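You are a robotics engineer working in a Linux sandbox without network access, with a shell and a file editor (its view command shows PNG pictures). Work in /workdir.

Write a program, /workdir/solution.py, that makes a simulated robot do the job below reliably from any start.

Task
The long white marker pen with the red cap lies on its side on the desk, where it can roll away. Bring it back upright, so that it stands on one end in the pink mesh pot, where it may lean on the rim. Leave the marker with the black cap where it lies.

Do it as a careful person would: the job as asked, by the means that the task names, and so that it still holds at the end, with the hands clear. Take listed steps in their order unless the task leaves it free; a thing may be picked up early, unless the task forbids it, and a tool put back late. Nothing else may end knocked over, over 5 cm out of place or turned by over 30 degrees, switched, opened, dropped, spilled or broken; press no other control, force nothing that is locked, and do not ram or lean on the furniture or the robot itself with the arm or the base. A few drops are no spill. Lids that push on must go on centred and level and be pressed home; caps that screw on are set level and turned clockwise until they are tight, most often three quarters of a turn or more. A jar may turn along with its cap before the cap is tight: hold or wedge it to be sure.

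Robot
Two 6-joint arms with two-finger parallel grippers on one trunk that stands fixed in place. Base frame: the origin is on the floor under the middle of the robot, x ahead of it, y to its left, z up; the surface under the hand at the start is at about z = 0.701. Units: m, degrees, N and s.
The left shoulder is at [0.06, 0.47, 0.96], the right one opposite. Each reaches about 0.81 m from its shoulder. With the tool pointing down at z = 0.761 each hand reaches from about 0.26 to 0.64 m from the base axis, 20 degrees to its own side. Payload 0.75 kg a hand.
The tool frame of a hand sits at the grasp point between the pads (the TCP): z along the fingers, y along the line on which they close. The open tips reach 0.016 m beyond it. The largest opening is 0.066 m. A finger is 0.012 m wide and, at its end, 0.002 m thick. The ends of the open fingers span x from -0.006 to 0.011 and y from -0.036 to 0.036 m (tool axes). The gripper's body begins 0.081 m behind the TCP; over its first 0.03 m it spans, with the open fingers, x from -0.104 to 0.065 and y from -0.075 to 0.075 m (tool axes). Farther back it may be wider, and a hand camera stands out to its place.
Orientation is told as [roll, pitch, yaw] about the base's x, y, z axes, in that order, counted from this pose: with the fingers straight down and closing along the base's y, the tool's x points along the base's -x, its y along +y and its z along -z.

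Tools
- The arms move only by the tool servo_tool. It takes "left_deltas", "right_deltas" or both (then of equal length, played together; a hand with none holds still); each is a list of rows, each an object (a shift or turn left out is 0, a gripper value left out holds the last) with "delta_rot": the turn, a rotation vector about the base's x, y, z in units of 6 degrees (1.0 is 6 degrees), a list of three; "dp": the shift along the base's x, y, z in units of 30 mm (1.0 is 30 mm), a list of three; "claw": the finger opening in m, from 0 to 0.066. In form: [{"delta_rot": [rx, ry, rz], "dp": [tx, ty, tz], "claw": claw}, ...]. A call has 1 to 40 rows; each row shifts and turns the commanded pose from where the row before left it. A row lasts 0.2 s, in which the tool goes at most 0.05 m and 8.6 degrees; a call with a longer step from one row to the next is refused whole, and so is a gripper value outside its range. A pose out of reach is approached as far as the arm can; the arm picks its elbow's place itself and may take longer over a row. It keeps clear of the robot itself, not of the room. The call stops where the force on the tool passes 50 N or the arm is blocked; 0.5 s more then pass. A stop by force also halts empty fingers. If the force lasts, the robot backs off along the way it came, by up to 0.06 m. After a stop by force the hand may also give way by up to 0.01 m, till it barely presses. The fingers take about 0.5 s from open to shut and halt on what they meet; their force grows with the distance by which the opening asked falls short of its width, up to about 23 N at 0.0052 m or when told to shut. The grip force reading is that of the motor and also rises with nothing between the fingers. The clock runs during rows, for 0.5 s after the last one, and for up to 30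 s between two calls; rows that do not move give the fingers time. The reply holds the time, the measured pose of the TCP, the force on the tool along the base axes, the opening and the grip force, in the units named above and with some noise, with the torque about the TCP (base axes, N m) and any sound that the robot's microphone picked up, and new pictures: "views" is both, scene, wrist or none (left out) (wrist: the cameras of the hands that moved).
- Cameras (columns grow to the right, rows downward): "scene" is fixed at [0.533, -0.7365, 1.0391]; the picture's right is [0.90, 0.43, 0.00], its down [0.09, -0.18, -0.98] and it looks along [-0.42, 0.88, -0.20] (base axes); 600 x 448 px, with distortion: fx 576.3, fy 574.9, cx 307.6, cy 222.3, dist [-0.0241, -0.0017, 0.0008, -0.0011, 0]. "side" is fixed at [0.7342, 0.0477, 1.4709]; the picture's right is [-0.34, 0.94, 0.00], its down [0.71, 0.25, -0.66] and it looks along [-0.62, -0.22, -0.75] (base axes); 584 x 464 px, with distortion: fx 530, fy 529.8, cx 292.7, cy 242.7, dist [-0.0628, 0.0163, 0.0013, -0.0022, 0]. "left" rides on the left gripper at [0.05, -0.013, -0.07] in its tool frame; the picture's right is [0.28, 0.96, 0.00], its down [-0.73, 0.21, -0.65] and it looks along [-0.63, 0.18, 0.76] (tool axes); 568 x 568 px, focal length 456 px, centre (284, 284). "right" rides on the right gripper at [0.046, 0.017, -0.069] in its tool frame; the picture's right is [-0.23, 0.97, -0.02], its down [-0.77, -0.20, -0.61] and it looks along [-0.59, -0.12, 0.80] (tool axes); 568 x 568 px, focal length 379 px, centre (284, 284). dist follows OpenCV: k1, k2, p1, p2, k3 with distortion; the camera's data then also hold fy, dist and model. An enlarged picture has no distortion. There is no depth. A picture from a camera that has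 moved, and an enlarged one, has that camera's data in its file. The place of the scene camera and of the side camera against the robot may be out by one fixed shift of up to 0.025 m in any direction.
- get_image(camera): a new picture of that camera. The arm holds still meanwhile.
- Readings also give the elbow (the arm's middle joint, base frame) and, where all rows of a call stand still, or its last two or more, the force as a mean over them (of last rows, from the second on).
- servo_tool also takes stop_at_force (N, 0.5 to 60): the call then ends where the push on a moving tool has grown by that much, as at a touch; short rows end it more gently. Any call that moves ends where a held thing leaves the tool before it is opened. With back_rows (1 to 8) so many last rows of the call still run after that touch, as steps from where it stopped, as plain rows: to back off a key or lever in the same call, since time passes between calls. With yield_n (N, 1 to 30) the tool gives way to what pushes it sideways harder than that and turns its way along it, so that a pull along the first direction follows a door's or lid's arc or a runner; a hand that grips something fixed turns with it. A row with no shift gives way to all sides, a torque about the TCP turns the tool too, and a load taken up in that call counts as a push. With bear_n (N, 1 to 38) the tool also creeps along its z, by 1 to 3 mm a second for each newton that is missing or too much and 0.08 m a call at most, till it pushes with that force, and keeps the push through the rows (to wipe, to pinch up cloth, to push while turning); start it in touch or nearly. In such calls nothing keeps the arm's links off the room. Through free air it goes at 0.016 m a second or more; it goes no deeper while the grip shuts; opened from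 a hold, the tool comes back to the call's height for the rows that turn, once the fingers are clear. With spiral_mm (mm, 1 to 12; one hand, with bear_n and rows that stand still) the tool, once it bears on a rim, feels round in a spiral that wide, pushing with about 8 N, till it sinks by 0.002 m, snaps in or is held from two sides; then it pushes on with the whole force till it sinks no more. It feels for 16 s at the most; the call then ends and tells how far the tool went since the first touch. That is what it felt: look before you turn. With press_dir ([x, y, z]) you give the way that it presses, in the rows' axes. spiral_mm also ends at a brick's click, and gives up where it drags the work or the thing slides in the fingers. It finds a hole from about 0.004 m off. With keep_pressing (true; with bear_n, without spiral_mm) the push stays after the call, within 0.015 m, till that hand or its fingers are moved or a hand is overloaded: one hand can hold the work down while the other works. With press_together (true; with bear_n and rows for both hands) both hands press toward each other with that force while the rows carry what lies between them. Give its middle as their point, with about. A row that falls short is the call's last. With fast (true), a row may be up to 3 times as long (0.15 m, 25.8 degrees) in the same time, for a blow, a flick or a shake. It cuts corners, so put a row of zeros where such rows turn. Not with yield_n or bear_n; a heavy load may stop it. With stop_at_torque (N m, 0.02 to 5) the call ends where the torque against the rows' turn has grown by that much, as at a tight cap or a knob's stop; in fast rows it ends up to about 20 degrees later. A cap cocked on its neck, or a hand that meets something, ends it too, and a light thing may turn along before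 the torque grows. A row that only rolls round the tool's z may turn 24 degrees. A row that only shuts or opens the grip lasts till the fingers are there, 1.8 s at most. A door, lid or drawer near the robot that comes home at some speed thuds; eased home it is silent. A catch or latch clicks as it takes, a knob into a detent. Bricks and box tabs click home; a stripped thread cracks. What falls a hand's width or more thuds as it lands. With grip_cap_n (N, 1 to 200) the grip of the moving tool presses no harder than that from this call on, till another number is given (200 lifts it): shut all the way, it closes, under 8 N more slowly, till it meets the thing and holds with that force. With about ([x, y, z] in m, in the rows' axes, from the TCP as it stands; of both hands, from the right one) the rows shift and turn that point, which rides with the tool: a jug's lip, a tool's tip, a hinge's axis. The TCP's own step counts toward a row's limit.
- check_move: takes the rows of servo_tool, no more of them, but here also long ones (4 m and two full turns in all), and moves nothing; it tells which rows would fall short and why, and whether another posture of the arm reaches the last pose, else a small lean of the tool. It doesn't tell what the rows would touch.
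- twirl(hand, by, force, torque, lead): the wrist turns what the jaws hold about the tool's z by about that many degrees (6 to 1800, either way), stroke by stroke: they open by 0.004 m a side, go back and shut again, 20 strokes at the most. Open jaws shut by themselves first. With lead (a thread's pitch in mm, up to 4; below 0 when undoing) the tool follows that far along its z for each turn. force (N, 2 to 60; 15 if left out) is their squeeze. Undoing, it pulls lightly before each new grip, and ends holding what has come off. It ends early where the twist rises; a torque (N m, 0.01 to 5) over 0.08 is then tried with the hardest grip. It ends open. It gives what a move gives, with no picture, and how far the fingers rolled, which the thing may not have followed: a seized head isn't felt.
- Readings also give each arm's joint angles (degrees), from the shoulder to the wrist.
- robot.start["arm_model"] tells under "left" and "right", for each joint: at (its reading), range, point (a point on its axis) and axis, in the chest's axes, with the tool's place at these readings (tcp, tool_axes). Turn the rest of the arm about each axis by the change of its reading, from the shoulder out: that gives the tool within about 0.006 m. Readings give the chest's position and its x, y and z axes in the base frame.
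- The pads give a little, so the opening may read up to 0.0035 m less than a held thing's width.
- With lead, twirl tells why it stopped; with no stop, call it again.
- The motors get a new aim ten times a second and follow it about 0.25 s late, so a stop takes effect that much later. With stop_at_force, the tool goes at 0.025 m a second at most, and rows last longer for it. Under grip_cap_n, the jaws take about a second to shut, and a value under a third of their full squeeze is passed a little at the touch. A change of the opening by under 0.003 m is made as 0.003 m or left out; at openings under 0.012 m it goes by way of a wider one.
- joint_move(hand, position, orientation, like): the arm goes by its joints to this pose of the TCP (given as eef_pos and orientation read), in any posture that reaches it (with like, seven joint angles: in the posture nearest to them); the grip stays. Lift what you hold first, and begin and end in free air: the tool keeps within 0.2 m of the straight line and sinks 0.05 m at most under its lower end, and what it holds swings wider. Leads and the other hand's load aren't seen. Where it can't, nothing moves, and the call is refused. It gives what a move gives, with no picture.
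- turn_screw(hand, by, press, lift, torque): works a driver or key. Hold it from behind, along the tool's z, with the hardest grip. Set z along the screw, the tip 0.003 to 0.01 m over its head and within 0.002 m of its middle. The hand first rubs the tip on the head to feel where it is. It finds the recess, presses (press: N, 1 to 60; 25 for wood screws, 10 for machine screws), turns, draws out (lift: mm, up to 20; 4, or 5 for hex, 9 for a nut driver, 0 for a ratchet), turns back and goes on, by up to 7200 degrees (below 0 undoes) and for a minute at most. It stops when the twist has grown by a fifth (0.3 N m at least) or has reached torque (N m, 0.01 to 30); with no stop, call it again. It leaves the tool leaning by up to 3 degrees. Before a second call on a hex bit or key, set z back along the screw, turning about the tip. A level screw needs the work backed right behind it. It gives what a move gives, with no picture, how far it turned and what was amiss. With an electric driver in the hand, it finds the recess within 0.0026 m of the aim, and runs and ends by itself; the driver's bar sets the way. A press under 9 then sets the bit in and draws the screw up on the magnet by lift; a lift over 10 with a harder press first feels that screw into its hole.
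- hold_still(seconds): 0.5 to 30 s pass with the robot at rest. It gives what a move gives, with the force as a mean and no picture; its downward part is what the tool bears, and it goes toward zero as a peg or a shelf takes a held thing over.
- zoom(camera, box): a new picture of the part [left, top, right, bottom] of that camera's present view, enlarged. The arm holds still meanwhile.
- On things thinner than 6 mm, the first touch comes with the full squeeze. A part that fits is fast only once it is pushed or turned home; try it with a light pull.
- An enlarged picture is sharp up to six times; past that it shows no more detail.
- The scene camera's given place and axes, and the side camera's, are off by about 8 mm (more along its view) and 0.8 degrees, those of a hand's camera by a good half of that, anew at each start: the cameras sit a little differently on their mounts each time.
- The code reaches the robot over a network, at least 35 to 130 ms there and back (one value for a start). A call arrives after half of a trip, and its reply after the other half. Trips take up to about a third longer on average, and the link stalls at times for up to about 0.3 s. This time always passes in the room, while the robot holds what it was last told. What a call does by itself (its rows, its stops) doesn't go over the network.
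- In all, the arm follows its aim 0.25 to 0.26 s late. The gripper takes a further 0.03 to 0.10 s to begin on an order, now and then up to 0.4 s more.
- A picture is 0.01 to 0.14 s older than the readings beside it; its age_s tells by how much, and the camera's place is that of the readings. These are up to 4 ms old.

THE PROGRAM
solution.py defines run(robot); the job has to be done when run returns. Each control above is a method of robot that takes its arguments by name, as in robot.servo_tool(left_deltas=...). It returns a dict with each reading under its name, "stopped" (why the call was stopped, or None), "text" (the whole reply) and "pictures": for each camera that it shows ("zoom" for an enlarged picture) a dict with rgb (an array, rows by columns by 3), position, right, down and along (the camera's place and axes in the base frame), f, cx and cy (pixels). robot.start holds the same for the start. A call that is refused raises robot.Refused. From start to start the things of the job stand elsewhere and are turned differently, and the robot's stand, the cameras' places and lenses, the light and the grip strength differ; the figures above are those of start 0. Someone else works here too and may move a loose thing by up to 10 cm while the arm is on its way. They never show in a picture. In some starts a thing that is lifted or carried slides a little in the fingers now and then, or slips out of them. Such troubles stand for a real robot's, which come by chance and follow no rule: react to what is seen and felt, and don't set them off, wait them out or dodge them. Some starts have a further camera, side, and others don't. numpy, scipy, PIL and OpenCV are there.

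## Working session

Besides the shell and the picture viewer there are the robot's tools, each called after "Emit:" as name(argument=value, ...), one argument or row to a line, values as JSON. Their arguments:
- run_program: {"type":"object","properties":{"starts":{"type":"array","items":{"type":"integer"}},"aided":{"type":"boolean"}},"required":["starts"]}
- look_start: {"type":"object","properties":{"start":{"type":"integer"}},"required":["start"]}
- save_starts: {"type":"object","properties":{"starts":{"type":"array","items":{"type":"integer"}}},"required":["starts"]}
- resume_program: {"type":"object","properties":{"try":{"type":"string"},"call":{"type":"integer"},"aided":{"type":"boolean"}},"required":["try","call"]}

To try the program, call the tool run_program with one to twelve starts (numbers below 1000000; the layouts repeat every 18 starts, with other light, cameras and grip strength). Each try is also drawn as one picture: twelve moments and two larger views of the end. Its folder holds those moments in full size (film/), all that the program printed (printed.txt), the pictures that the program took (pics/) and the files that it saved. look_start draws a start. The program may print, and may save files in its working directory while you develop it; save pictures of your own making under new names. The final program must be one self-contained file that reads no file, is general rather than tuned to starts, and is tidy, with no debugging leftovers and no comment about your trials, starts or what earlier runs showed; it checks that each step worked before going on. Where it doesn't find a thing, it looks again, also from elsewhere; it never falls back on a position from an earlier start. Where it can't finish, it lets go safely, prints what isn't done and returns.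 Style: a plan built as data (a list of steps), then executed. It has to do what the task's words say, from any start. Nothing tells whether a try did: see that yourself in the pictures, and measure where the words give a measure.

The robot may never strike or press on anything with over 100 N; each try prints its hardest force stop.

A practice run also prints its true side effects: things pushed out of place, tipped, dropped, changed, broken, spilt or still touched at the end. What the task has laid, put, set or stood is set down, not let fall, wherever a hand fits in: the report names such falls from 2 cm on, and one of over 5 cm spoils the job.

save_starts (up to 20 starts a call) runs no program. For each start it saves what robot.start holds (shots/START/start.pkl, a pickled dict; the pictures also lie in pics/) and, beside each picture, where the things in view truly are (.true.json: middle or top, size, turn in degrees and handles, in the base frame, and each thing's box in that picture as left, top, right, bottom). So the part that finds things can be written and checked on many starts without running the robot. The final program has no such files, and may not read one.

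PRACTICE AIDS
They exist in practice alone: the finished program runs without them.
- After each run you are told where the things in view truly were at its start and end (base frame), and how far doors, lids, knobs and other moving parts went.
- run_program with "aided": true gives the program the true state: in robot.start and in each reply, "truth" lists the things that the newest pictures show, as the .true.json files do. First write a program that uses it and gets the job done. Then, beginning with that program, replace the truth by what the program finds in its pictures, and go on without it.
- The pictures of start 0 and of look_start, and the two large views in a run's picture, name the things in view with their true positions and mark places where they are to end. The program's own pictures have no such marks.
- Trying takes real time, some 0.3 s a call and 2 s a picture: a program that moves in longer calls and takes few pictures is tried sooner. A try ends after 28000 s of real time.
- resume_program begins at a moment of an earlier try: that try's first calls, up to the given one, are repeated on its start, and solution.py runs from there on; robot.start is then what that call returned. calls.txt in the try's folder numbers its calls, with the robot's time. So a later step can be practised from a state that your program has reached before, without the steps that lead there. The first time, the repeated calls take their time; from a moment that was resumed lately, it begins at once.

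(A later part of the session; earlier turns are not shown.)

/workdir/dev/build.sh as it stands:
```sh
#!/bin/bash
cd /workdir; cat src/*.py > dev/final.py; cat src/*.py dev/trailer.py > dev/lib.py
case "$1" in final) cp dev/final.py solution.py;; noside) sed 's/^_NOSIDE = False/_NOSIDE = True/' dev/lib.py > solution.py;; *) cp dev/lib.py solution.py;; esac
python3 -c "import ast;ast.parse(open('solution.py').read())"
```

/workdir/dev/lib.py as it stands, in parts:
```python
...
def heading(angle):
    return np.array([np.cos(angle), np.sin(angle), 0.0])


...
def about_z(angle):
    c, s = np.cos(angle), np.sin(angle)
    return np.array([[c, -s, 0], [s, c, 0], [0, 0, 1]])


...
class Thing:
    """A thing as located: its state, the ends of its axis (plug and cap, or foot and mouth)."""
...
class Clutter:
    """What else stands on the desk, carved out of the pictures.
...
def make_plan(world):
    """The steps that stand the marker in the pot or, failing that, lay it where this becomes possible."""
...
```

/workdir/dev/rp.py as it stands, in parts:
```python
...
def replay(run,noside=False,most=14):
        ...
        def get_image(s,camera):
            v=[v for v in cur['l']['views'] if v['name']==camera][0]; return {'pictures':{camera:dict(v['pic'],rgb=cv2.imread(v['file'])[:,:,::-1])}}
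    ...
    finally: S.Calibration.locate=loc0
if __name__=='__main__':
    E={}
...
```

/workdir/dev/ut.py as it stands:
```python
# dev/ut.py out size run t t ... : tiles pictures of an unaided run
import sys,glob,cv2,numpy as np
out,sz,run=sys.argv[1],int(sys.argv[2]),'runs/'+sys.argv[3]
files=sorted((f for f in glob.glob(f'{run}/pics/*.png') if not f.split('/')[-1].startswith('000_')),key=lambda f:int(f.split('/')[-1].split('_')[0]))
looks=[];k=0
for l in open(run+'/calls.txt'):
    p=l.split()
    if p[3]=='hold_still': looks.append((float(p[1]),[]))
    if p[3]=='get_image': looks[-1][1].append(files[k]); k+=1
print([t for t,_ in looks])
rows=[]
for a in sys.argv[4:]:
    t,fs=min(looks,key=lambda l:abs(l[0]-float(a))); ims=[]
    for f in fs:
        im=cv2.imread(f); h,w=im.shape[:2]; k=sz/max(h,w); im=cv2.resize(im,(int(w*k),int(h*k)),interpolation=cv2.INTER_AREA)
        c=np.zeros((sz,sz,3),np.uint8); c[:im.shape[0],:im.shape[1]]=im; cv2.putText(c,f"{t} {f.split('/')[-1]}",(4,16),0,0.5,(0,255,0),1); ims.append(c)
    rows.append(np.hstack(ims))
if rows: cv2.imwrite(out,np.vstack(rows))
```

View /tmp/a.png

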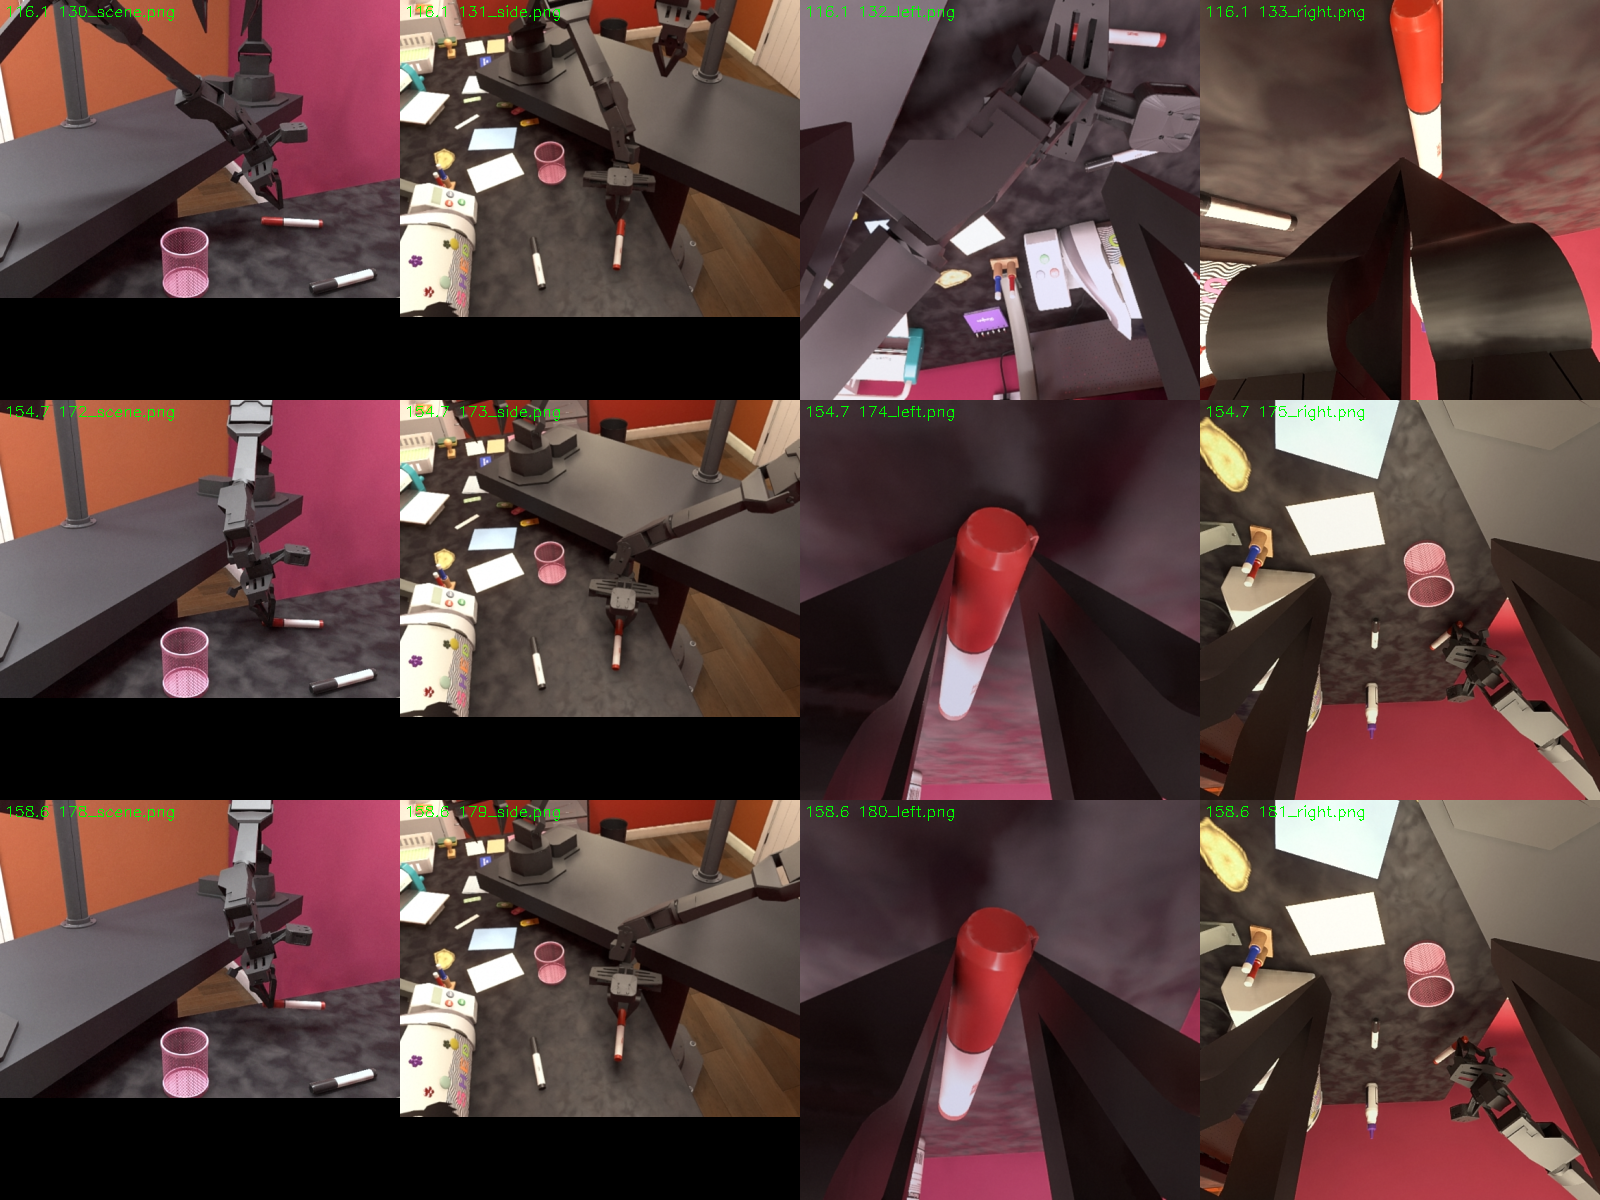

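Emit:
run_program(
  starts=[112,113,114,115,116,117,1000,2001,3002,4003,5004,6005],
)

```text
start 112: the program ran to its end; ended at 103 s after 112 calls; force stops 0; side effects: none; picture: runs/016_start112/film.png
truly, at the start (base frame, m): marker pen middle [0.451, 0.259, 0.816], turned -46.0 degrees; pen pot middle [0.486, -0.006, 0.862], turned 162.0 degrees; star gift tag middle [0.504, -0.458, 0.807], turned -117.0 degrees; marker pen middle [0.548, 0.125, 0.816], turned -90.0 degrees; leaf gift tag middle [0.522, -0.541, 0.807], turned -47.0 degrees; glue stick middle [0.585, 0.34, 0.854], turned 64.0 degrees
truly, at the end (base frame, m): marker pen middle [0.489, -0.008, 0.888], turned -66.0 degrees; pen pot middle [0.485, -0.006, 0.862], turned 162.0 degrees; glue stick middle [0.585, 0.34, 0.854], turned 64.0 degrees
truly, parts that move: plotter front door turns from 0 (shut) to 106 (open) degrees: -0 at the start, -0 to -0 on the way, -0 at the end; plotter start button slides from 0 (shut) to 2 (open) mm: -0 at the start, -0 to -0 on the way, -0 at the end; plotter power button slides from 0 (shut) to 2 (open) mm: -0 at the start, -0 to -0 on the way, -0 at the end; plotter unload button slides from 0 (shut) to 2 (open) mm: -0 at the start, -0 to -0 on the way, -0 at the end; plotter top lid turns from 0 (shut) to 100 (open) degrees: -0 at the start, -0 to -0 on the way, -0 at the end
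Setback - lower the fingers around it: the marker is not where the plan had it
Done: the red marker stands in the pot.

start 113: the program ran to its end; ended at 74 s after 78 calls; force stops 0; side effects: none; picture: runs/016_start113/film.png
truly, at the start (base frame, m): marker pen middle [0.365, 0.273, 0.714], turned -129.0 degrees; pen pot middle [0.528, -0.017, 0.749], turned 152.0 degrees; cream mount board blank middle [0.55, -0.132, 0.706], turned -56.0 degrees; glue bottle middle [0.556, 0.406, 0.788], turned 89.0 degrees; marker pen middle [0.539, 0.184, 0.714], turned -83.0 degrees; plotter front door middle [0.706, 0.346, 0.808], turned to -0.0 degrees (shut 0.0, open 106.0); plotter start button middle [0.702, 0.028, 0.761], slid to -0.0 (shut 0.0, open 0.002); plotter unload button middle [0.724, 0.015, 0.78], slid to -0.0 (shut 0.0, open 0.002); plotter power button middle [0.723, 0.042, 0.78], slid to -0.0 (shut 0.0, open 0.002); blue mount board blank middle [0.619, -0.268, 0.706], turned -96.0 degrees; blue plotter pen middle [0.737, -0.068, 0.752], turned -143.0 degrees
truly, at the end (base frame, m): marker pen middle [0.526, -0.016, 0.769], turned -77.0 degrees; pen pot middle [0.528, -0.017, 0.749], turned 152.0 degrees; glue bottle middle [0.556, 0.406, 0.788], turned 89.0 degrees; marker pen middle [0.539, 0.184, 0.714], turned -83.0 degrees
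truly, parts that move: plotter front door turns from 0 (shut) to 106 (open) degrees: -0 at the start, -0 to -0 on the way, -0 at the end; plotter start button slides from 0 (shut) to 2 (open) mm: -0 at the start, -0 to -0 on the way, -0 at the end; plotter unload button slides from 0 (shut) to 2 (open) mm: -0 at the start, -0 to -0 on the way, -0 at the end; plotter power button slides from 0 (shut) to 2 (open) mm: -0 at the start, -0 to -0 on the way, -0 at the end; plotter carriage slides from 0 (shut) to 161 (open) mm: 0 at the start, 0 to 0 on the way, 0 at the end
Done: the red marker stands in the pot.

start 114: the program ran to its end; ended at 174 s after 180 calls; force stops 0; side effects: none; picture: runs/016_start114/film.png
truly, at the start (base frame, m): marker pen middle [0.335, 0.065, 0.728], turned 94.0 degrees; pen pot middle [0.424, -0.069, 0.769], turned -82.0 degrees; cream mount board blank middle [0.536, -0.237, 0.72], turned -109.0 degrees
truly, at the end (base frame, m): marker pen middle [0.423, -0.063, 0.792], turned -59.0 degrees; pen pot middle [0.424, -0.069, 0.769], turned -82.0 degrees; star gift tag middle [0.432, -0.493, 0.72], turned -39.0 degrees; cream mount board blank middle [0.536, -0.237, 0.72], turned -109.0 degrees; blue mount board blank middle [0.522, -0.409, 0.72], turned -63.0 degrees
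truly, parts that move: plotter front door turns from 0 (shut) to 106 (open) degrees: -0 at the start, -0 to -0 on the way, -0 at the end; plotter start button slides from 0 (shut) to 2 (open) mm: -0 at the start, -0 to -0 on the way, -0 at the end; plotter power button slides from 0 (shut) to 2 (open) mm: -0 at the start, -0 to -0 on the way, -0 at the end; plotter unload button slides from 0 (shut) to 2 (open) mm: -0 at the start, -0 to -0 on the way, -0 at the end
Setback - lower the fingers around it: the marker is not where the plan had it
Setback - lift it: stopped in row 4 (left hand): the held thing left the tool; the commanded pose is now the measured one
Setback - carry the marker upright over the pot: stopped in row 9 (left hand): the held thing left the tool; the commanded pose is now the measured one
Done: the red marker stands in the pot.

start 115: the program ran to its end; ended at 150 s after 161 calls; force stops 0; side effects: none; picture: runs/016_start115/film.png
truly, at the start (base frame, m): marker pen middle [0.451, 0.141, 0.697], turned -65.0 degrees; pen pot middle [0.405, -0.013, 0.732], turned -103.0 degrees; marker pen middle [0.516, 0.12, 0.697], turned -89.0 degrees
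truly, at the end (base frame, m): marker pen middle [0.407, -0.009, 0.752], turned 45.0 degrees; pen pot middle [0.405, -0.013, 0.732], turned -103.0 degrees; glue bottle middle [0.45, 0.513, 0.77], turned 88.0 degrees; star gift tag middle [0.499, -0.419, 0.69], turned -47.0 degrees
truly, parts that move: plotter front door turns from 0 (shut) to 106 (open) degrees: -0 at the start, -0 to -0 on the way, -0 at the end; plotter start button slides from 0 (shut) to 2 (open) mm: -0 at the start, -0 to -0 on the way, -0 at the end; plotter power button slides from 0 (shut) to 2 (open) mm: -0 at the start, -0 to -0 on the way, -0 at the end; plotter unload button slides from 0 (shut) to 2 (open) mm: -0 at the start, -0 to -0 on the way, -0 at the end; plotter top lid turns from 0 (shut) to 100 (open) degrees: -0 at the start, -0 to -0 on the way, -0 at the end
Setback - lower the fingers around it: the marker is not seen where it was
Done: the red marker stands in the pot.

start 116: the program ran to its end; ended at 93 s after 109 calls; force stops 0; side effects: none; picture: runs/016_start116/film.png
truly, at the start (base frame, m): marker pen middle [0.354, 0.033, 0.798], turned -116.0 degrees; pen pot middle [0.474, -0.1, 0.841], turned 145.0 degrees; marker pen middle [0.548, 0.143, 0.798], turned -87.0 degrees; cream mount board blank middle [0.622, -0.174, 0.789], turned -60.0 degrees; blue mount board blank middle [0.584, -0.349, 0.789], turned -52.0 degrees
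truly, at the end (base frame, m): marker pen middle [0.473, -0.098, 0.864], turned -103.0 degrees; pen pot middle [0.474, -0.1, 0.841], turned 145.0 degrees
truly, parts that move: plotter start button slides from 0 (shut) to 2 (open) mm: -0 at the start, -0 to -0 on the way, -0 at the end; plotter unload button slides from 0 (shut) to 2 (open) mm: -0 at the start, -0 to -0 on the way, -0 at the end; plotter power button slides from 0 (shut) to 2 (open) mm: -0 at the start, -0 to -0 on the way, -0 at the end
Setback - lower the fingers around it: the marker is not where the plan had it
Done: the red marker stands in the pot.

start 117: the program ran to its end; ended at 159 s after 168 calls; force stops 0; side effects: none; picture: runs/016_start117/film.png
truly, at the start (base frame, m): marker pen middle [0.518, 0.188, 0.812], turned -178.0 degrees; pen pot middle [0.42, -0.277, 0.853], turned 54.0 degrees; marker pen middle [0.58, 0.03, 0.812], turned -93.0 degrees; cream mount board blank middle [0.616, -0.289, 0.804], turned -63.0 degrees
truly, at the end (base frame, m): marker pen middle [0.42, -0.278, 0.875], turned -115.0 degrees; pen pot middle [0.42, -0.277, 0.853], turned 54.0 degrees
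truly, parts that move: plotter front door turns from 0 (shut) to 106 (open) degrees: -0 at the start, -0 to -0 on the way, -0 at the end; plotter top lid turns from 0 (shut) to 100 (open) degrees: -0 at the start, -0 to -0 on the way, -0 at the end; plotter start button slides from 0 (shut) to 2 (open) mm: -0 at the start, -0 to -0 on the way, -0 at the end; plotter power button slides from 0 (shut) to 2 (open) mm: -0 at the start, -0 to -0 on the way, -0 at the end; plotter unload button slides from 0 (shut) to 2 (open) mm: -0 at the start, -0 to -0 on the way, -0 at the end
Setback - lower the fingers around it: the marker is not where the plan had it
Done: the red marker stands in the pot.

start 1000: the program ran to its end; ended at 69 s after 81 calls; force stops 0; side effects: none; picture: runs/016_start1000/film.png
truly, at the start (base frame, m): marker pen middle [0.367, 0.098, 0.808], turned 37.0 degrees; pen pot middle [0.449, -0.118, 0.848], turned -38.0 degrees; marker pen middle [0.557, 0.084, 0.808], turned -92.0 degrees; cream mount board blank middle [0.541, -0.233, 0.799], turned -147.0 degrees
truly, at the end (base frame, m): marker pen middle [0.446, -0.122, 0.871], turned -86.0 degrees; pen pot middle [0.449, -0.119, 0.848], turned -38.0 degrees
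truly, parts that move: plotter front door turns from 0 (shut) to 106 (open) degrees: -0 at the start, -0 to -0 on the way, -0 at the end; plotter start button slides from 0 (shut) to 2 (open) mm: -0 at the start, -0 to -0 on the way, -0 at the end; plotter power button slides from 0 (shut) to 2 (open) mm: -0 at the start, -0 to -0 on the way, -0 at the end; plotter unload button slides from 0 (shut) to 2 (open) mm: -0 at the start, -0 to -0 on the way, -0 at the end; plotter top lid turns from 0 (shut) to 100 (open) degrees: -0 at the start, -0 to -0 on the way, -0 at the end
Done: the red marker stands in the pot.

start 2001: the program ran to its end; ended at 73 s after 78 calls; force stops 0; side effects: none; picture: runs/016_start2001/film.png
truly, at the start (base frame, m): marker pen middle [0.383, 0.014, 0.723], turned 153.0 degrees; pen pot middle [0.38, -0.163, 0.763], turned 161.0 degrees; marker pen middle [0.541, 0.082, 0.723], turned -94.0 degrees; glue bottle middle [0.624, 0.248, 0.796], turned 134.0 degrees; blue mount board blank middle [0.517, -0.348, 0.714], turned -109.0 degrees; star gift tag middle [0.454, -0.452, 0.714], turned -94.0 degrees
truly, at the end (base frame, m): marker pen middle [0.378, -0.156, 0.785], turned -85.0 degrees; pen pot middle [0.38, -0.163, 0.763], turned 161.0 degrees; star gift tag middle [0.454, -0.452, 0.714], turned -94.0 degrees; blue mount board blank middle [0.517, -0.348, 0.714], turned -109.0 degrees
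truly, parts that move: plotter start button slides from 0 (shut) to 2 (open) mm: -0 at the start, -0 to -0 on the way, -0 at the end; plotter power button slides from 0 (shut) to 2 (open) mm: -0 at the start, -0 to -0 on the way, -0 at the end; plotter unload button slides from 0 (shut) to 2 (open) mm: -0 at the start, -0 to -0 on the way, -0 at the end; plotter front door turns from 0 (shut) to 106 (open) degrees: -0 at the start, -0 to -0 on the way, -0 at the end
Done: the red marker stands in the pot.

start 3002: the program ran to its end; ended at 73 s after 79 calls; force stops 0; side effects: none; picture: runs/016_start3002/film.png
truly, at the start (base frame, m): marker pen middle [0.308, -0.028, 0.725], turned -29.0 degrees; pen pot middle [0.326, -0.216, 0.762], turned 30.0 degrees; marker pen middle [0.501, 0.024, 0.725], turned -96.0 degrees; star gift tag middle [0.401, -0.48, 0.717], turned -75.0 degrees; heart gift tag middle [0.413, -0.532, 0.717], turned -111.0 degrees; blue mount board blank middle [0.478, -0.428, 0.717], turned -110.0 degrees; glue bottle middle [0.607, -0.369, 0.799], turned 116.0 degrees; leaf gift tag middle [0.417, -0.576, 0.717], turned -117.0 degrees; plotter front door middle [0.698, 0.148, 0.819], turned to -0.0 degrees (shut 0.0, open 106.0); moon gift tag middle [0.399, -0.624, 0.717], turned -146.0 degrees; green board offcut middle [0.524, -0.592, 0.717], turned -115.0 degrees; pink board offcut middle [0.565, -0.547, 0.717], turned 22.0 degrees; cream mount board blank middle [0.527, -0.282, 0.717], turned -81.0 degrees
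truly, at the end (base frame, m): marker pen middle [0.326, -0.216, 0.783], turned -37.0 degrees; pen pot middle [0.326, -0.216, 0.762], turned 30.0 degrees; star gift tag middle [0.401, -0.48, 0.717], turned -75.0 degrees; blue mount board blank middle [0.478, -0.428, 0.717], turned -110.0 degrees; cream mount board blank middle [0.527, -0.282, 0.717], turned -81.0 degrees
truly, parts that move: plotter front door turns from 0 (shut) to 106 (open) degrees: -0 at the start, -0 to -0 on the way, -0 at the end; plotter start button slides from 0 (shut) to 2 (open) mm: -0 at the start, -0 to -0 on the way, -0 at the end; plotter power button slides from 0 (shut) to 2 (open) mm: -0 at the start, -0 to -0 on the way, -0 at the end; plotter unload button slides from 0 (shut) to 2 (open) mm: -0 at the start, -0 to -0 on the way, -0 at the end
Done: the red marker stands in the pot.

start 4003: the program ran to its end; ended at 75 s after 90 calls; force stops 0; side effects: none; picture: runs/016_start4003/film.png
truly, at the start (base frame, m): marker pen middle [0.451, 0.141, 0.697], turned -65.0 degrees; pen pot middle [0.405, -0.013, 0.732], turned -103.0 degrees; plotter front door middle [0.695, 0.261, 0.789], turned to -0.0 degrees (shut 0.0, open 106.0); glue bottle middle [0.45, 0.513, 0.77], turned 88.0 degrees; cream mount board blank middle [0.536, -0.165, 0.69], turned -98.0 degrees; marker pen middle [0.516, 0.12, 0.697], turned -89.0 degrees; small sticker maker middle [0.835, 0.312, 1.017], turned -97.0 degrees; plotter top lid middle [0.791, 0.253, 0.846], turned to -0.0 degrees (shut 0.0, open 100.0); plotter start button middle [0.659, -0.048, 0.743], slid to -0.0 (shut 0.0, open 0.002); plotter unload button middle [0.68, -0.063, 0.761], slid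 to -0.0 (shut 0.0, open 0.002); plotter power button middle [0.682, -0.037, 0.761], slid to -0.0 (shut 0.0, open 0.002); craft plotter middle [0.762, 0.226, 0.771], turned -95.0 degrees; red plotter pen middle [0.692, -0.132, 0.734], turned -44.0 degrees
truly, at the end (base frame, m): marker pen middle [0.407, -0.013, 0.752], turned -95.0 degrees; pen pot middle [0.405, -0.013, 0.732], turned -103.0 degrees; glue bottle middle [0.45, 0.513, 0.77], turned 88.0 degrees; star gift tag middle [0.499, -0.419, 0.69], turned -47.0 degrees
truly, parts that move: plotter front door turns from 0 (shut) to 106 (open) degrees: -0 at the start, -0 to -0 on the way, -0 at the end; plotter top lid turns from 0 (shut) to 100 (open) degrees: -0 at the start, -0 to -0 on the way, -0 at the end; plotter start button slides from 0 (shut) to 2 (open) mm: -0 at the start, -0 to -0 on the way, -0 at the end; plotter unload button slides from 0 (shut) to 2 (open) mm: -0 at the start, -0 to -0 on the way, -0 at the end; plotter power button slides from 0 (shut) to 2 (open) mm: -0 at the start, -0 to -0 on the way, -0 at the end
Done: the red marker stands in the pot.

start 5004: the program ran to its end; ended at 159 s after 173 calls; force stops 0; side effects: none; picture: runs/016_start5004/film.png
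truly, at the start (base frame, m): marker pen middle [0.36, 0.074, 0.709], turned -124.0 degrees; pen pot middle [0.286, -0.215, 0.745], turned 150.0 degrees; plotter unload button middle [0.511, -0.321, 0.774], slid to -0.0 (shut 0.0, open 0.002); plotter power button middle [0.529, -0.303, 0.774], slid to -0.0 (shut 0.0, open 0.002); plotter start button middle [0.505, -0.297, 0.756], slid to -0.0 (shut 0.0, open 0.002); red plotter pen middle [0.495, -0.392, 0.746], turned -141.0 degrees; blue plotter pen middle [0.473, -0.41, 0.746], turned -141.0 degrees; plotter pen stand middle [0.484, -0.401, 0.719], turned -141.0 degrees; cream mount board blank middle [0.365, -0.35, 0.701], turned -115.0 degrees; marker pen middle [0.5, -0.074, 0.709], turned -129.0 degrees; blue mount board blank middle [0.274, -0.456, 0.701], turned -142.0 degrees; recipes booklet middle [0.564, -0.615, 0.716], turned -129.0 degrees; star gift tag middle [0.155, -0.419, 0.701], turned -130.0 degrees; glue bottle middle [0.708, 0.18, 0.782], turned 53.0 degrees; pink board offcut middle [0.266, -0.585, 0.701], turned -94.0 degrees; plotter top lid middle [0.8, -0.146, 0.859], turned to -0.0 degrees (shut 0.0, open 100.0)
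truly, at the end (base frame, m): marker pen middle [0.286, -0.215, 0.765], turned -159.0 degrees; pen pot middle [0.286, -0.215, 0.745], turned 150.0 degrees; cream mount board blank middle [0.365, -0.35, 0.701], turned -115.0 degrees; star gift tag middle [0.155, -0.419, 0.701], turned -130.0 degrees; plotter unload button middle [0.511, -0.321, 0.774], slid to -0.0 (shut 0.0, open 0.002); blue mount board blank middle [0.274, -0.456, 0.701], turned -142.0 degrees; plotter start button middle [0.505, -0.297, 0.756], slid to -0.0 (shut 0.0, open 0.002); blue plotter pen middle [0.473, -0.41, 0.746], turned -141.0 degrees; plotter power button middle [0.529, -0.303, 0.774], slid to -0.0 (shut 0.0, open 0.002); red plotter pen middle [0.495, -0.392, 0.746], turned -141.0 degrees; heart gift tag middle [0.126, -0.491, 0.701], turned -100.0 degrees; plotter pen stand middle [0.484, -0.401, 0.719], turned -141.0 degrees; leaf gift tag middle [0.134, -0.55, 0.701], turned -150.0 degrees; pink board offcut middle [0.266, -0.585, 0.701], turned -94.0 degrees
truly, parts that move: plotter unload button slides from 0 (shut) to 2 (open) mm: -0 at the start, -0 to -0 on the way, -0 at the end; plotter power button slides from 0 (shut) to 2 (open) mm: -0 at the start, -0 to -0 on the way, -0 at the end; plotter start button slides from 0 (shut) to 2 (open) mm: -0 at the start, -0 to -0 on the way, -0 at the end; plotter top lid turns from 0 (shut) to 100 (open) degrees: -0 at the start, -0 to -0 on the way, -0 at the end; plotter front door turns from 0 (shut) to 106 (open) degrees: -0 at the start, -0 to -0 on the way, -0 at the end
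Setback - lower the fingers around it: the marker is not where the plan had it
Done: the red marker stands in the pot.

start 6005: the program ran to its end; ended at 79 s after 82 calls; force stops 0; side effects: none; picture: runs/016_start6005/film.png
truly, at the start (base frame, m): marker pen middle [0.312, 0.043, 0.728], turned -88.0 degrees; pen pot middle [0.406, -0.066, 0.767], turned 82.0 degrees; marker pen middle [0.485, 0.082, 0.728], turned -90.0 degrees; plotter front door middle [0.672, 0.226, 0.823], turned to -0.0 degrees (shut 0.0, open 106.0); cream mount board blank middle [0.487, -0.19, 0.72], turned -136.0 degrees; plotter top lid middle [0.771, 0.216, 0.881], turned to -0.0 degrees (shut 0.0, open 100.0); craft plotter middle [0.741, 0.188, 0.804], turned -96.0 degrees; plotter start button middle [0.63, -0.094, 0.776], slid to -0.0 (shut 0.0, open 0.002); plotter unload button middle [0.651, -0.109, 0.794], slid to -0.0 (shut 0.0, open 0.002); plotter power button middle [0.654, -0.083, 0.794], slid to -0.0 (shut 0.0, open 0.002); small sticker maker thumb wheel middle [0.813, 0.215, 1.057], turned to -0.0 degrees (shut 0.0, open 360.0)
truly, at the end (base frame, m): marker pen middle [0.407, -0.062, 0.789], turned -24.0 degrees; pen pot middle [0.407, -0.066, 0.767], turned 82.0 degrees; cream mount board blank middle [0.487, -0.19, 0.72], turned -136.0 degrees; star gift tag middle [0.485, -0.422, 0.72], turned -108.0 degrees; heart gift tag middle [0.453, -0.498, 0.72], turned -74.0 degrees
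truly, parts that move: plotter front door turns from 0 (shut) to 106 (open) degrees: -0 at the start, -0 to -0 on the way, -0 at the end; plotter top lid turns from 0 (shut) to 100 (open) degrees: -0 at the start, -0 to -0 on the way, -0 at the end; plotter start button slides from 0 (shut) to 2 (open) mm: -0 at the start, -0 to -0 on the way, -0 at the end; plotter unload button slides from 0 (shut) to 2 (open) mm: -0 at the start, -0 to -0 on the way, -0 at the end; plotter power button slides from 0 (shut) to 2 (open) mm: -0 at the start, -0 to -0 on the way, -0 at the end; small sticker maker thumb wheel turns from 0 (shut) to 360 (open) degrees: -0 at the start, -0 to -0 on the way, -0 at the end
Done: the red marker stands in the pot.
```

```bash
cd /workdir && python3 dev/ut.py /tmp/a.png 400 016_start114; grep -v get_image runs/016_start114/calls.txt | awk '$2>85 && $2<112' | tr '\n' ';'; cat > solution.py <<'EOF'
def run(robot):
    s = robot.start
    print(s['t'], s['stopped'], s['left_eef_pos'], s['left_orientation'], s['left_width'], s['left_ft_force'])
    print([l for l in s['text'].split('\n') if 'sound' in l or 'heard' in l])
    r = robot.get_image(camera='scene')
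    print([(t.get('name'), t['centre']) for t in r['truth'][:2]])
EOF
```

```text
[5.4, 15.0, 20.2, 30.2, 39.5, 44.6, 54.9, 67.5, 76.9, 82.0, 92.4, 96.6, 106.8, 116.3, 121.7, 132.3, 136.4, 143.8, 147.7, 151.7, 160.9, 173.5]
83 85.7 s servo_tool;84 86.5 s servo_tool;85 87.3 s servo_tool;86 88.2 s servo_tool;87 89.0 s servo_tool;88 89.8 s servo_tool;89 91.2 s servo_tool;90 92.4 s hold_still;95 95.5 s servo_tool;96 96.6 s hold_still;101 101.1 s servo_tool;102 104.4 s servo_tool;103 105.7 s servo_tool;104 106.8 s hold_still;109 111.9 s servo_tool;
```

Emit:
resume_program(
  try="015_start108",
  call=169,
  aided=true,
)

```text
start 108: the program ran to its end; ended at 163 s after 1 calls; force stops 0; side effects: none; picture: runs/017_start108/film.png
truly, at the start (base frame, m): marker pen middle [0.36, 0.074, 0.709], turned -124.0 degrees; pen pot middle [0.286, -0.215, 0.745], turned 150.0 degrees; plotter unload button middle [0.511, -0.321, 0.774], slid to -0.0 (shut 0.0, open 0.002); plotter power button middle [0.529, -0.303, 0.774], slid to -0.0 (shut 0.0, open 0.002); plotter start button middle [0.505, -0.297, 0.756], slid to -0.0 (shut 0.0, open 0.002); blue plotter pen middle [0.473, -0.41, 0.746], turned -141.0 degrees; red plotter pen middle [0.495, -0.392, 0.746], turned -141.0 degrees; cream mount board blank middle [0.365, -0.35, 0.701], turned -115.0 degrees; plotter pen stand middle [0.484, -0.401, 0.719], turned -141.0 degrees; marker pen middle [0.5, -0.074, 0.709], turned -129.0 degrees; blue mount board blank middle [0.274, -0.456, 0.701], turned -142.0 degrees; star gift tag middle [0.155, -0.419, 0.701], turned -130.0 degrees; pink board offcut middle [0.266, -0.585, 0.701], turned -94.0 degrees; plotter front door middle [0.73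, -0.079, 0.801], turned to -0.0 degrees (shut 0.0, open 106.0); heart gift tag middle [0.126, -0.491, 0.701], turned -100.0 degrees; glue bottle middle [0.708, 0.18, 0.782], turned 53.0 degrees
truly, at the end (base frame, m): marker pen middle [0.264, -0.07, 0.708], turned -144.0 degrees; pen pot middle [0.286, -0.215, 0.745], turned 150.0 degrees; marker pen middle [0.5, -0.074, 0.709], turned -129.0 degrees; star gift tag middle [0.155, -0.419, 0.701], turned -130.0 degrees; blue mount board blank middle [0.274, -0.456, 0.701], turned -142.0 degrees; heart gift tag middle [0.126, -0.491, 0.701], turned -100.0 degrees; leaf gift tag middle [0.134, -0.55, 0.701], turned -150.0 degrees; cream mount board blank middle [0.365, -0.35, 0.701], turned -115.0 degrees; pink board offcut middle [0.266, -0.585, 0.701], turned -94.0 degrees; plotter start button middle [0.505, -0.297, 0.756], slid to -0.0 (shut 0.0, open 0.002); plotter unload button middle [0.511, -0.321, 0.774], slid to -0.0 (shut 0.0, open 0.002); plotter power button middle [0.529, -0.303, 0.774], slid to -0.0 (shut 0.0, open 0.002); blue plotter pen middle [0.473, -0.41, 0.746], turned -141.0 degrees; green board offcut middle [0.176, -0.666, 0.701], turned -127.0 degrees; red plotter pen middle [0.495, -0.392, 0.746], turned -141.0 degrees; embossing press front tray middle [0.316, -0.722, 0.729], turned to 0.0 degrees (shut -90.0, open 0.0)
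truly, parts that move: plotter unload button slides from 0 (shut) to 2 (open) mm: -0 at the start, -0 to -0 on the way, -0 at the end; plotter power button slides from 0 (shut) to 2 (open) mm: -0 at the start, -0 to -0 on the way, -0 at the end; plotter start button slides from 0 (shut) to 2 (open) mm: -0 at the start, -0 to -0 on the way, -0 at the end; plotter front door turns from 0 (shut) to 106 (open) degrees: -0 at the start, -0 to -0 on the way, -0 at the end; embossing press front tray turns from -90 (shut) to 0 (open) degrees: 0 at the start, 0 to 0 on the way, 0 at the end; embossing folder lid turns from 0 (shut) to 178 (open) degrees: -0 at the start, -0 to -0 on the way, -0 at the end
162.9 stopped in row 9 (left hand): the held thing left the tool; the commanded pose is now the measured one [0.2606, -0.0819, 0.8712] [-11.2, 12.6, 40.9] 0.0 [-4.4, 6.6, -1.1]
[]
[('marker pen', [0.264, -0.07, 0.708]), ('pen pot', [0.286, -0.215, 0.745])]
```

```bash
cd /workdir && dev/build.sh final && md5sum solution.py && cat > dev/t7.py <<'EOF'
import sys; sys.path.insert(0,'dev')
from rp import *
from multiprocessing import Pool
def one(f):
    out=[]; rng=np.random.default_rng(1)
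    for l,w,m,p,cur in replay(f[:-10],False,1):
        if not(m and p): print(f,'unseen'); continue
        w.clutter=S.Clutter(w.views,w.calibration,m,p); L=w.calibration.length
        black=[np.array(t['centre']) for t in l['start'].get('truth',[])[2:] if t.get('name')=='marker pen']
        n=0
        while n<14:
            mid=m.middle+rng.uniform(0.04,0.1)*S.heading(rng.uniform(0,7)); ax=S.about_z(rng.normal()*0.5)@m.axis
            line=mid+np.outer(np.linspace(-.5,.5,9),ax)*L
            dp=np.linalg.norm((line-p.middle)[:,:2],axis=1).min()-S.POT_RADIUS*L-0.008
            db=1
            if black:
                bl=black[0]+p.middle-l['truth'][1]['centre']+np.outer(np.linspace(-.055,.055,9),[0,1,0]); db=np.linalg.norm((line[:,None]-bl)[...,:2],axis=2).min()-0.016
            if dp<0.005 or db<0.005 or line[:,0].min()<0.2: continue
            n+=1; w.marker=S.Thing('lying',line[[0,-1]])
            try: pl=S.make_plan(w); r=(len(pl),round(pl[1].arguments[0].cost,1))
            except S.Lost: r=(0,99)
            out.append((r,f[5:-10],mid[:2].round(2).tolist(),round(np.degrees(np.arctan2(ax[1],ax[0]))),round(dp*1000),round(db*1000)))
    return out
if __name__=='__main__':
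    fs={}
    for f in sorted(glob.glob('runs/01[1234]_*/looks.pkl')): fs[int(f.split('start')[1].split('/')[0])%18]=f
    with Pool(2) as P: R=sum(P.map(one,list(fs.values()),1),[])
    print(len(fs),len(R),S.Counter(r[0][0] for r in R))
    for r in sorted(R,key=lambda r:-r[0][1])[:24]: print(r)
EOF
time OMP_NUM_THREADS=1 OPENBLAS_NUM_THREADS=1 timeout 570 python3 dev/t7.py | sed 's/np.float64//g'
```

```text
f6d2a77b396b13ab9fab6df3acfc5c05  solution.py
18 252 Counter({9: 196, 7: 51, 0: 5})
((0, 99), '012_start29', [0.24, 0.08], -78, 133, 230)
((0, 99), '012_start31', [0.28, 0.14], 95, 193, 1000)
((0, 99), '012_start31', [0.25, 0.09], 93, 186, 1000)
((0, 99), '012_start31', [0.28, 0.05], 111, 124, 1000)
((0, 99), '012_start31', [0.26, 0.06], 87, 165, 1000)
((7, (15.2)), '014_start38', [0.25, 0.18], -96, 182, 231)
((9, (12.1)), '012_start29', [0.25, 0.05], -84, 116, 225)
((9, (10.9)), '014_start43', [0.49, 0.07], -80, 60, 5)
((9, (9.6)), '012_start31', [0.32, 0.11], 83, 154, 1000)
((9, (6.3)), '012_start26', [0.43, 0.0], -136, 56, 59)
((7, (5.8)), '014_start38', [0.28, 0.14], -77, 121, 183)
((9, (5.0)), '014_start39', [0.39, -0.03], 167, 93, 84)
((9, (5.0)), '014_start43', [0.41, 0.12], -74, 44, 77)
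((9, (4.9)), '013_start36', [0.3, 0.14], -110, 266, 226)
((7, (4.8)), '014_start43', [0.49, 0.04], -71, 57, 14)
((9, (4.7)), '013_start37', [0.31, 0.21], -63, 280, 182)
((9, (4.7)), '014_start38', [0.27, 0.15], -101, 154, 210)
((7, (4.5)), '013_start32', [0.3, -0.13], -21, 44, 151)
((9, (4.5)), '014_start39', [0.32, 0.09], 164, 188, 137)
((9, (4.5)), '012_start29', [0.35, 0.02], -73, 6, 133)
((9, (4.4)), '014_start38', [0.28, 0.23], -93, 212, 203)
((9, (4.3)), '013_start33', [0.4, 0.18], -23, 205, 94)
((9, (4.3)), '014_start43', [0.4, 0.21], -53, 145, 64)
((9, (4.2)), '013_start33', [0.38, 0.1], 1, 142, 99)
real	0m52.406s
user	1m39.915s
sys	0m0.554s
```

```bash
cd /workdir && cat > dev/t8.py <<'EOF'
import sys; sys.path.insert(0,'dev')
from rp import *
ims=[]
for run in sys.argv[1:]:
    for l,w,m,p,cur in replay('runs/'+run,False,1):
        c=S.Clutter(w.views,w.calibration,m,p); h=(c.distances==0).sum(2)[:60,25:125]
        im=cv2.applyColorMap((h*12).astype(np.uint8),cv2.COLORMAP_JET); im[h==0]=0
        im=cv2.resize(im,None,fx=5,fy=5,interpolation=cv2.INTER_NEAREST); px=lambda q:(int((q[1]+0.5)*500),int((q[0]-0.1)*500))
        cv2.line(im,px(m.ends[0]),px(m.ends[1]),(255,255,255),3); cv2.circle(im,px(p.middle),20,(200,150,255),2); cv2.line(im,px([.18,-1]),px([.18,1]),(255,255,255),1)
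        row=[im]+[cv2.resize(cv2.imread(v['file']),(300,300)) for v in l['views'] if v['name']!='side']; ims.append(np.hstack(row))
cv2.imwrite('/tmp/a.png',np.vstack(ims))
EOF
python3 dev/t8.py 012_start31 012_start29 014_start38 013_start36
```

```text
(no output)
```

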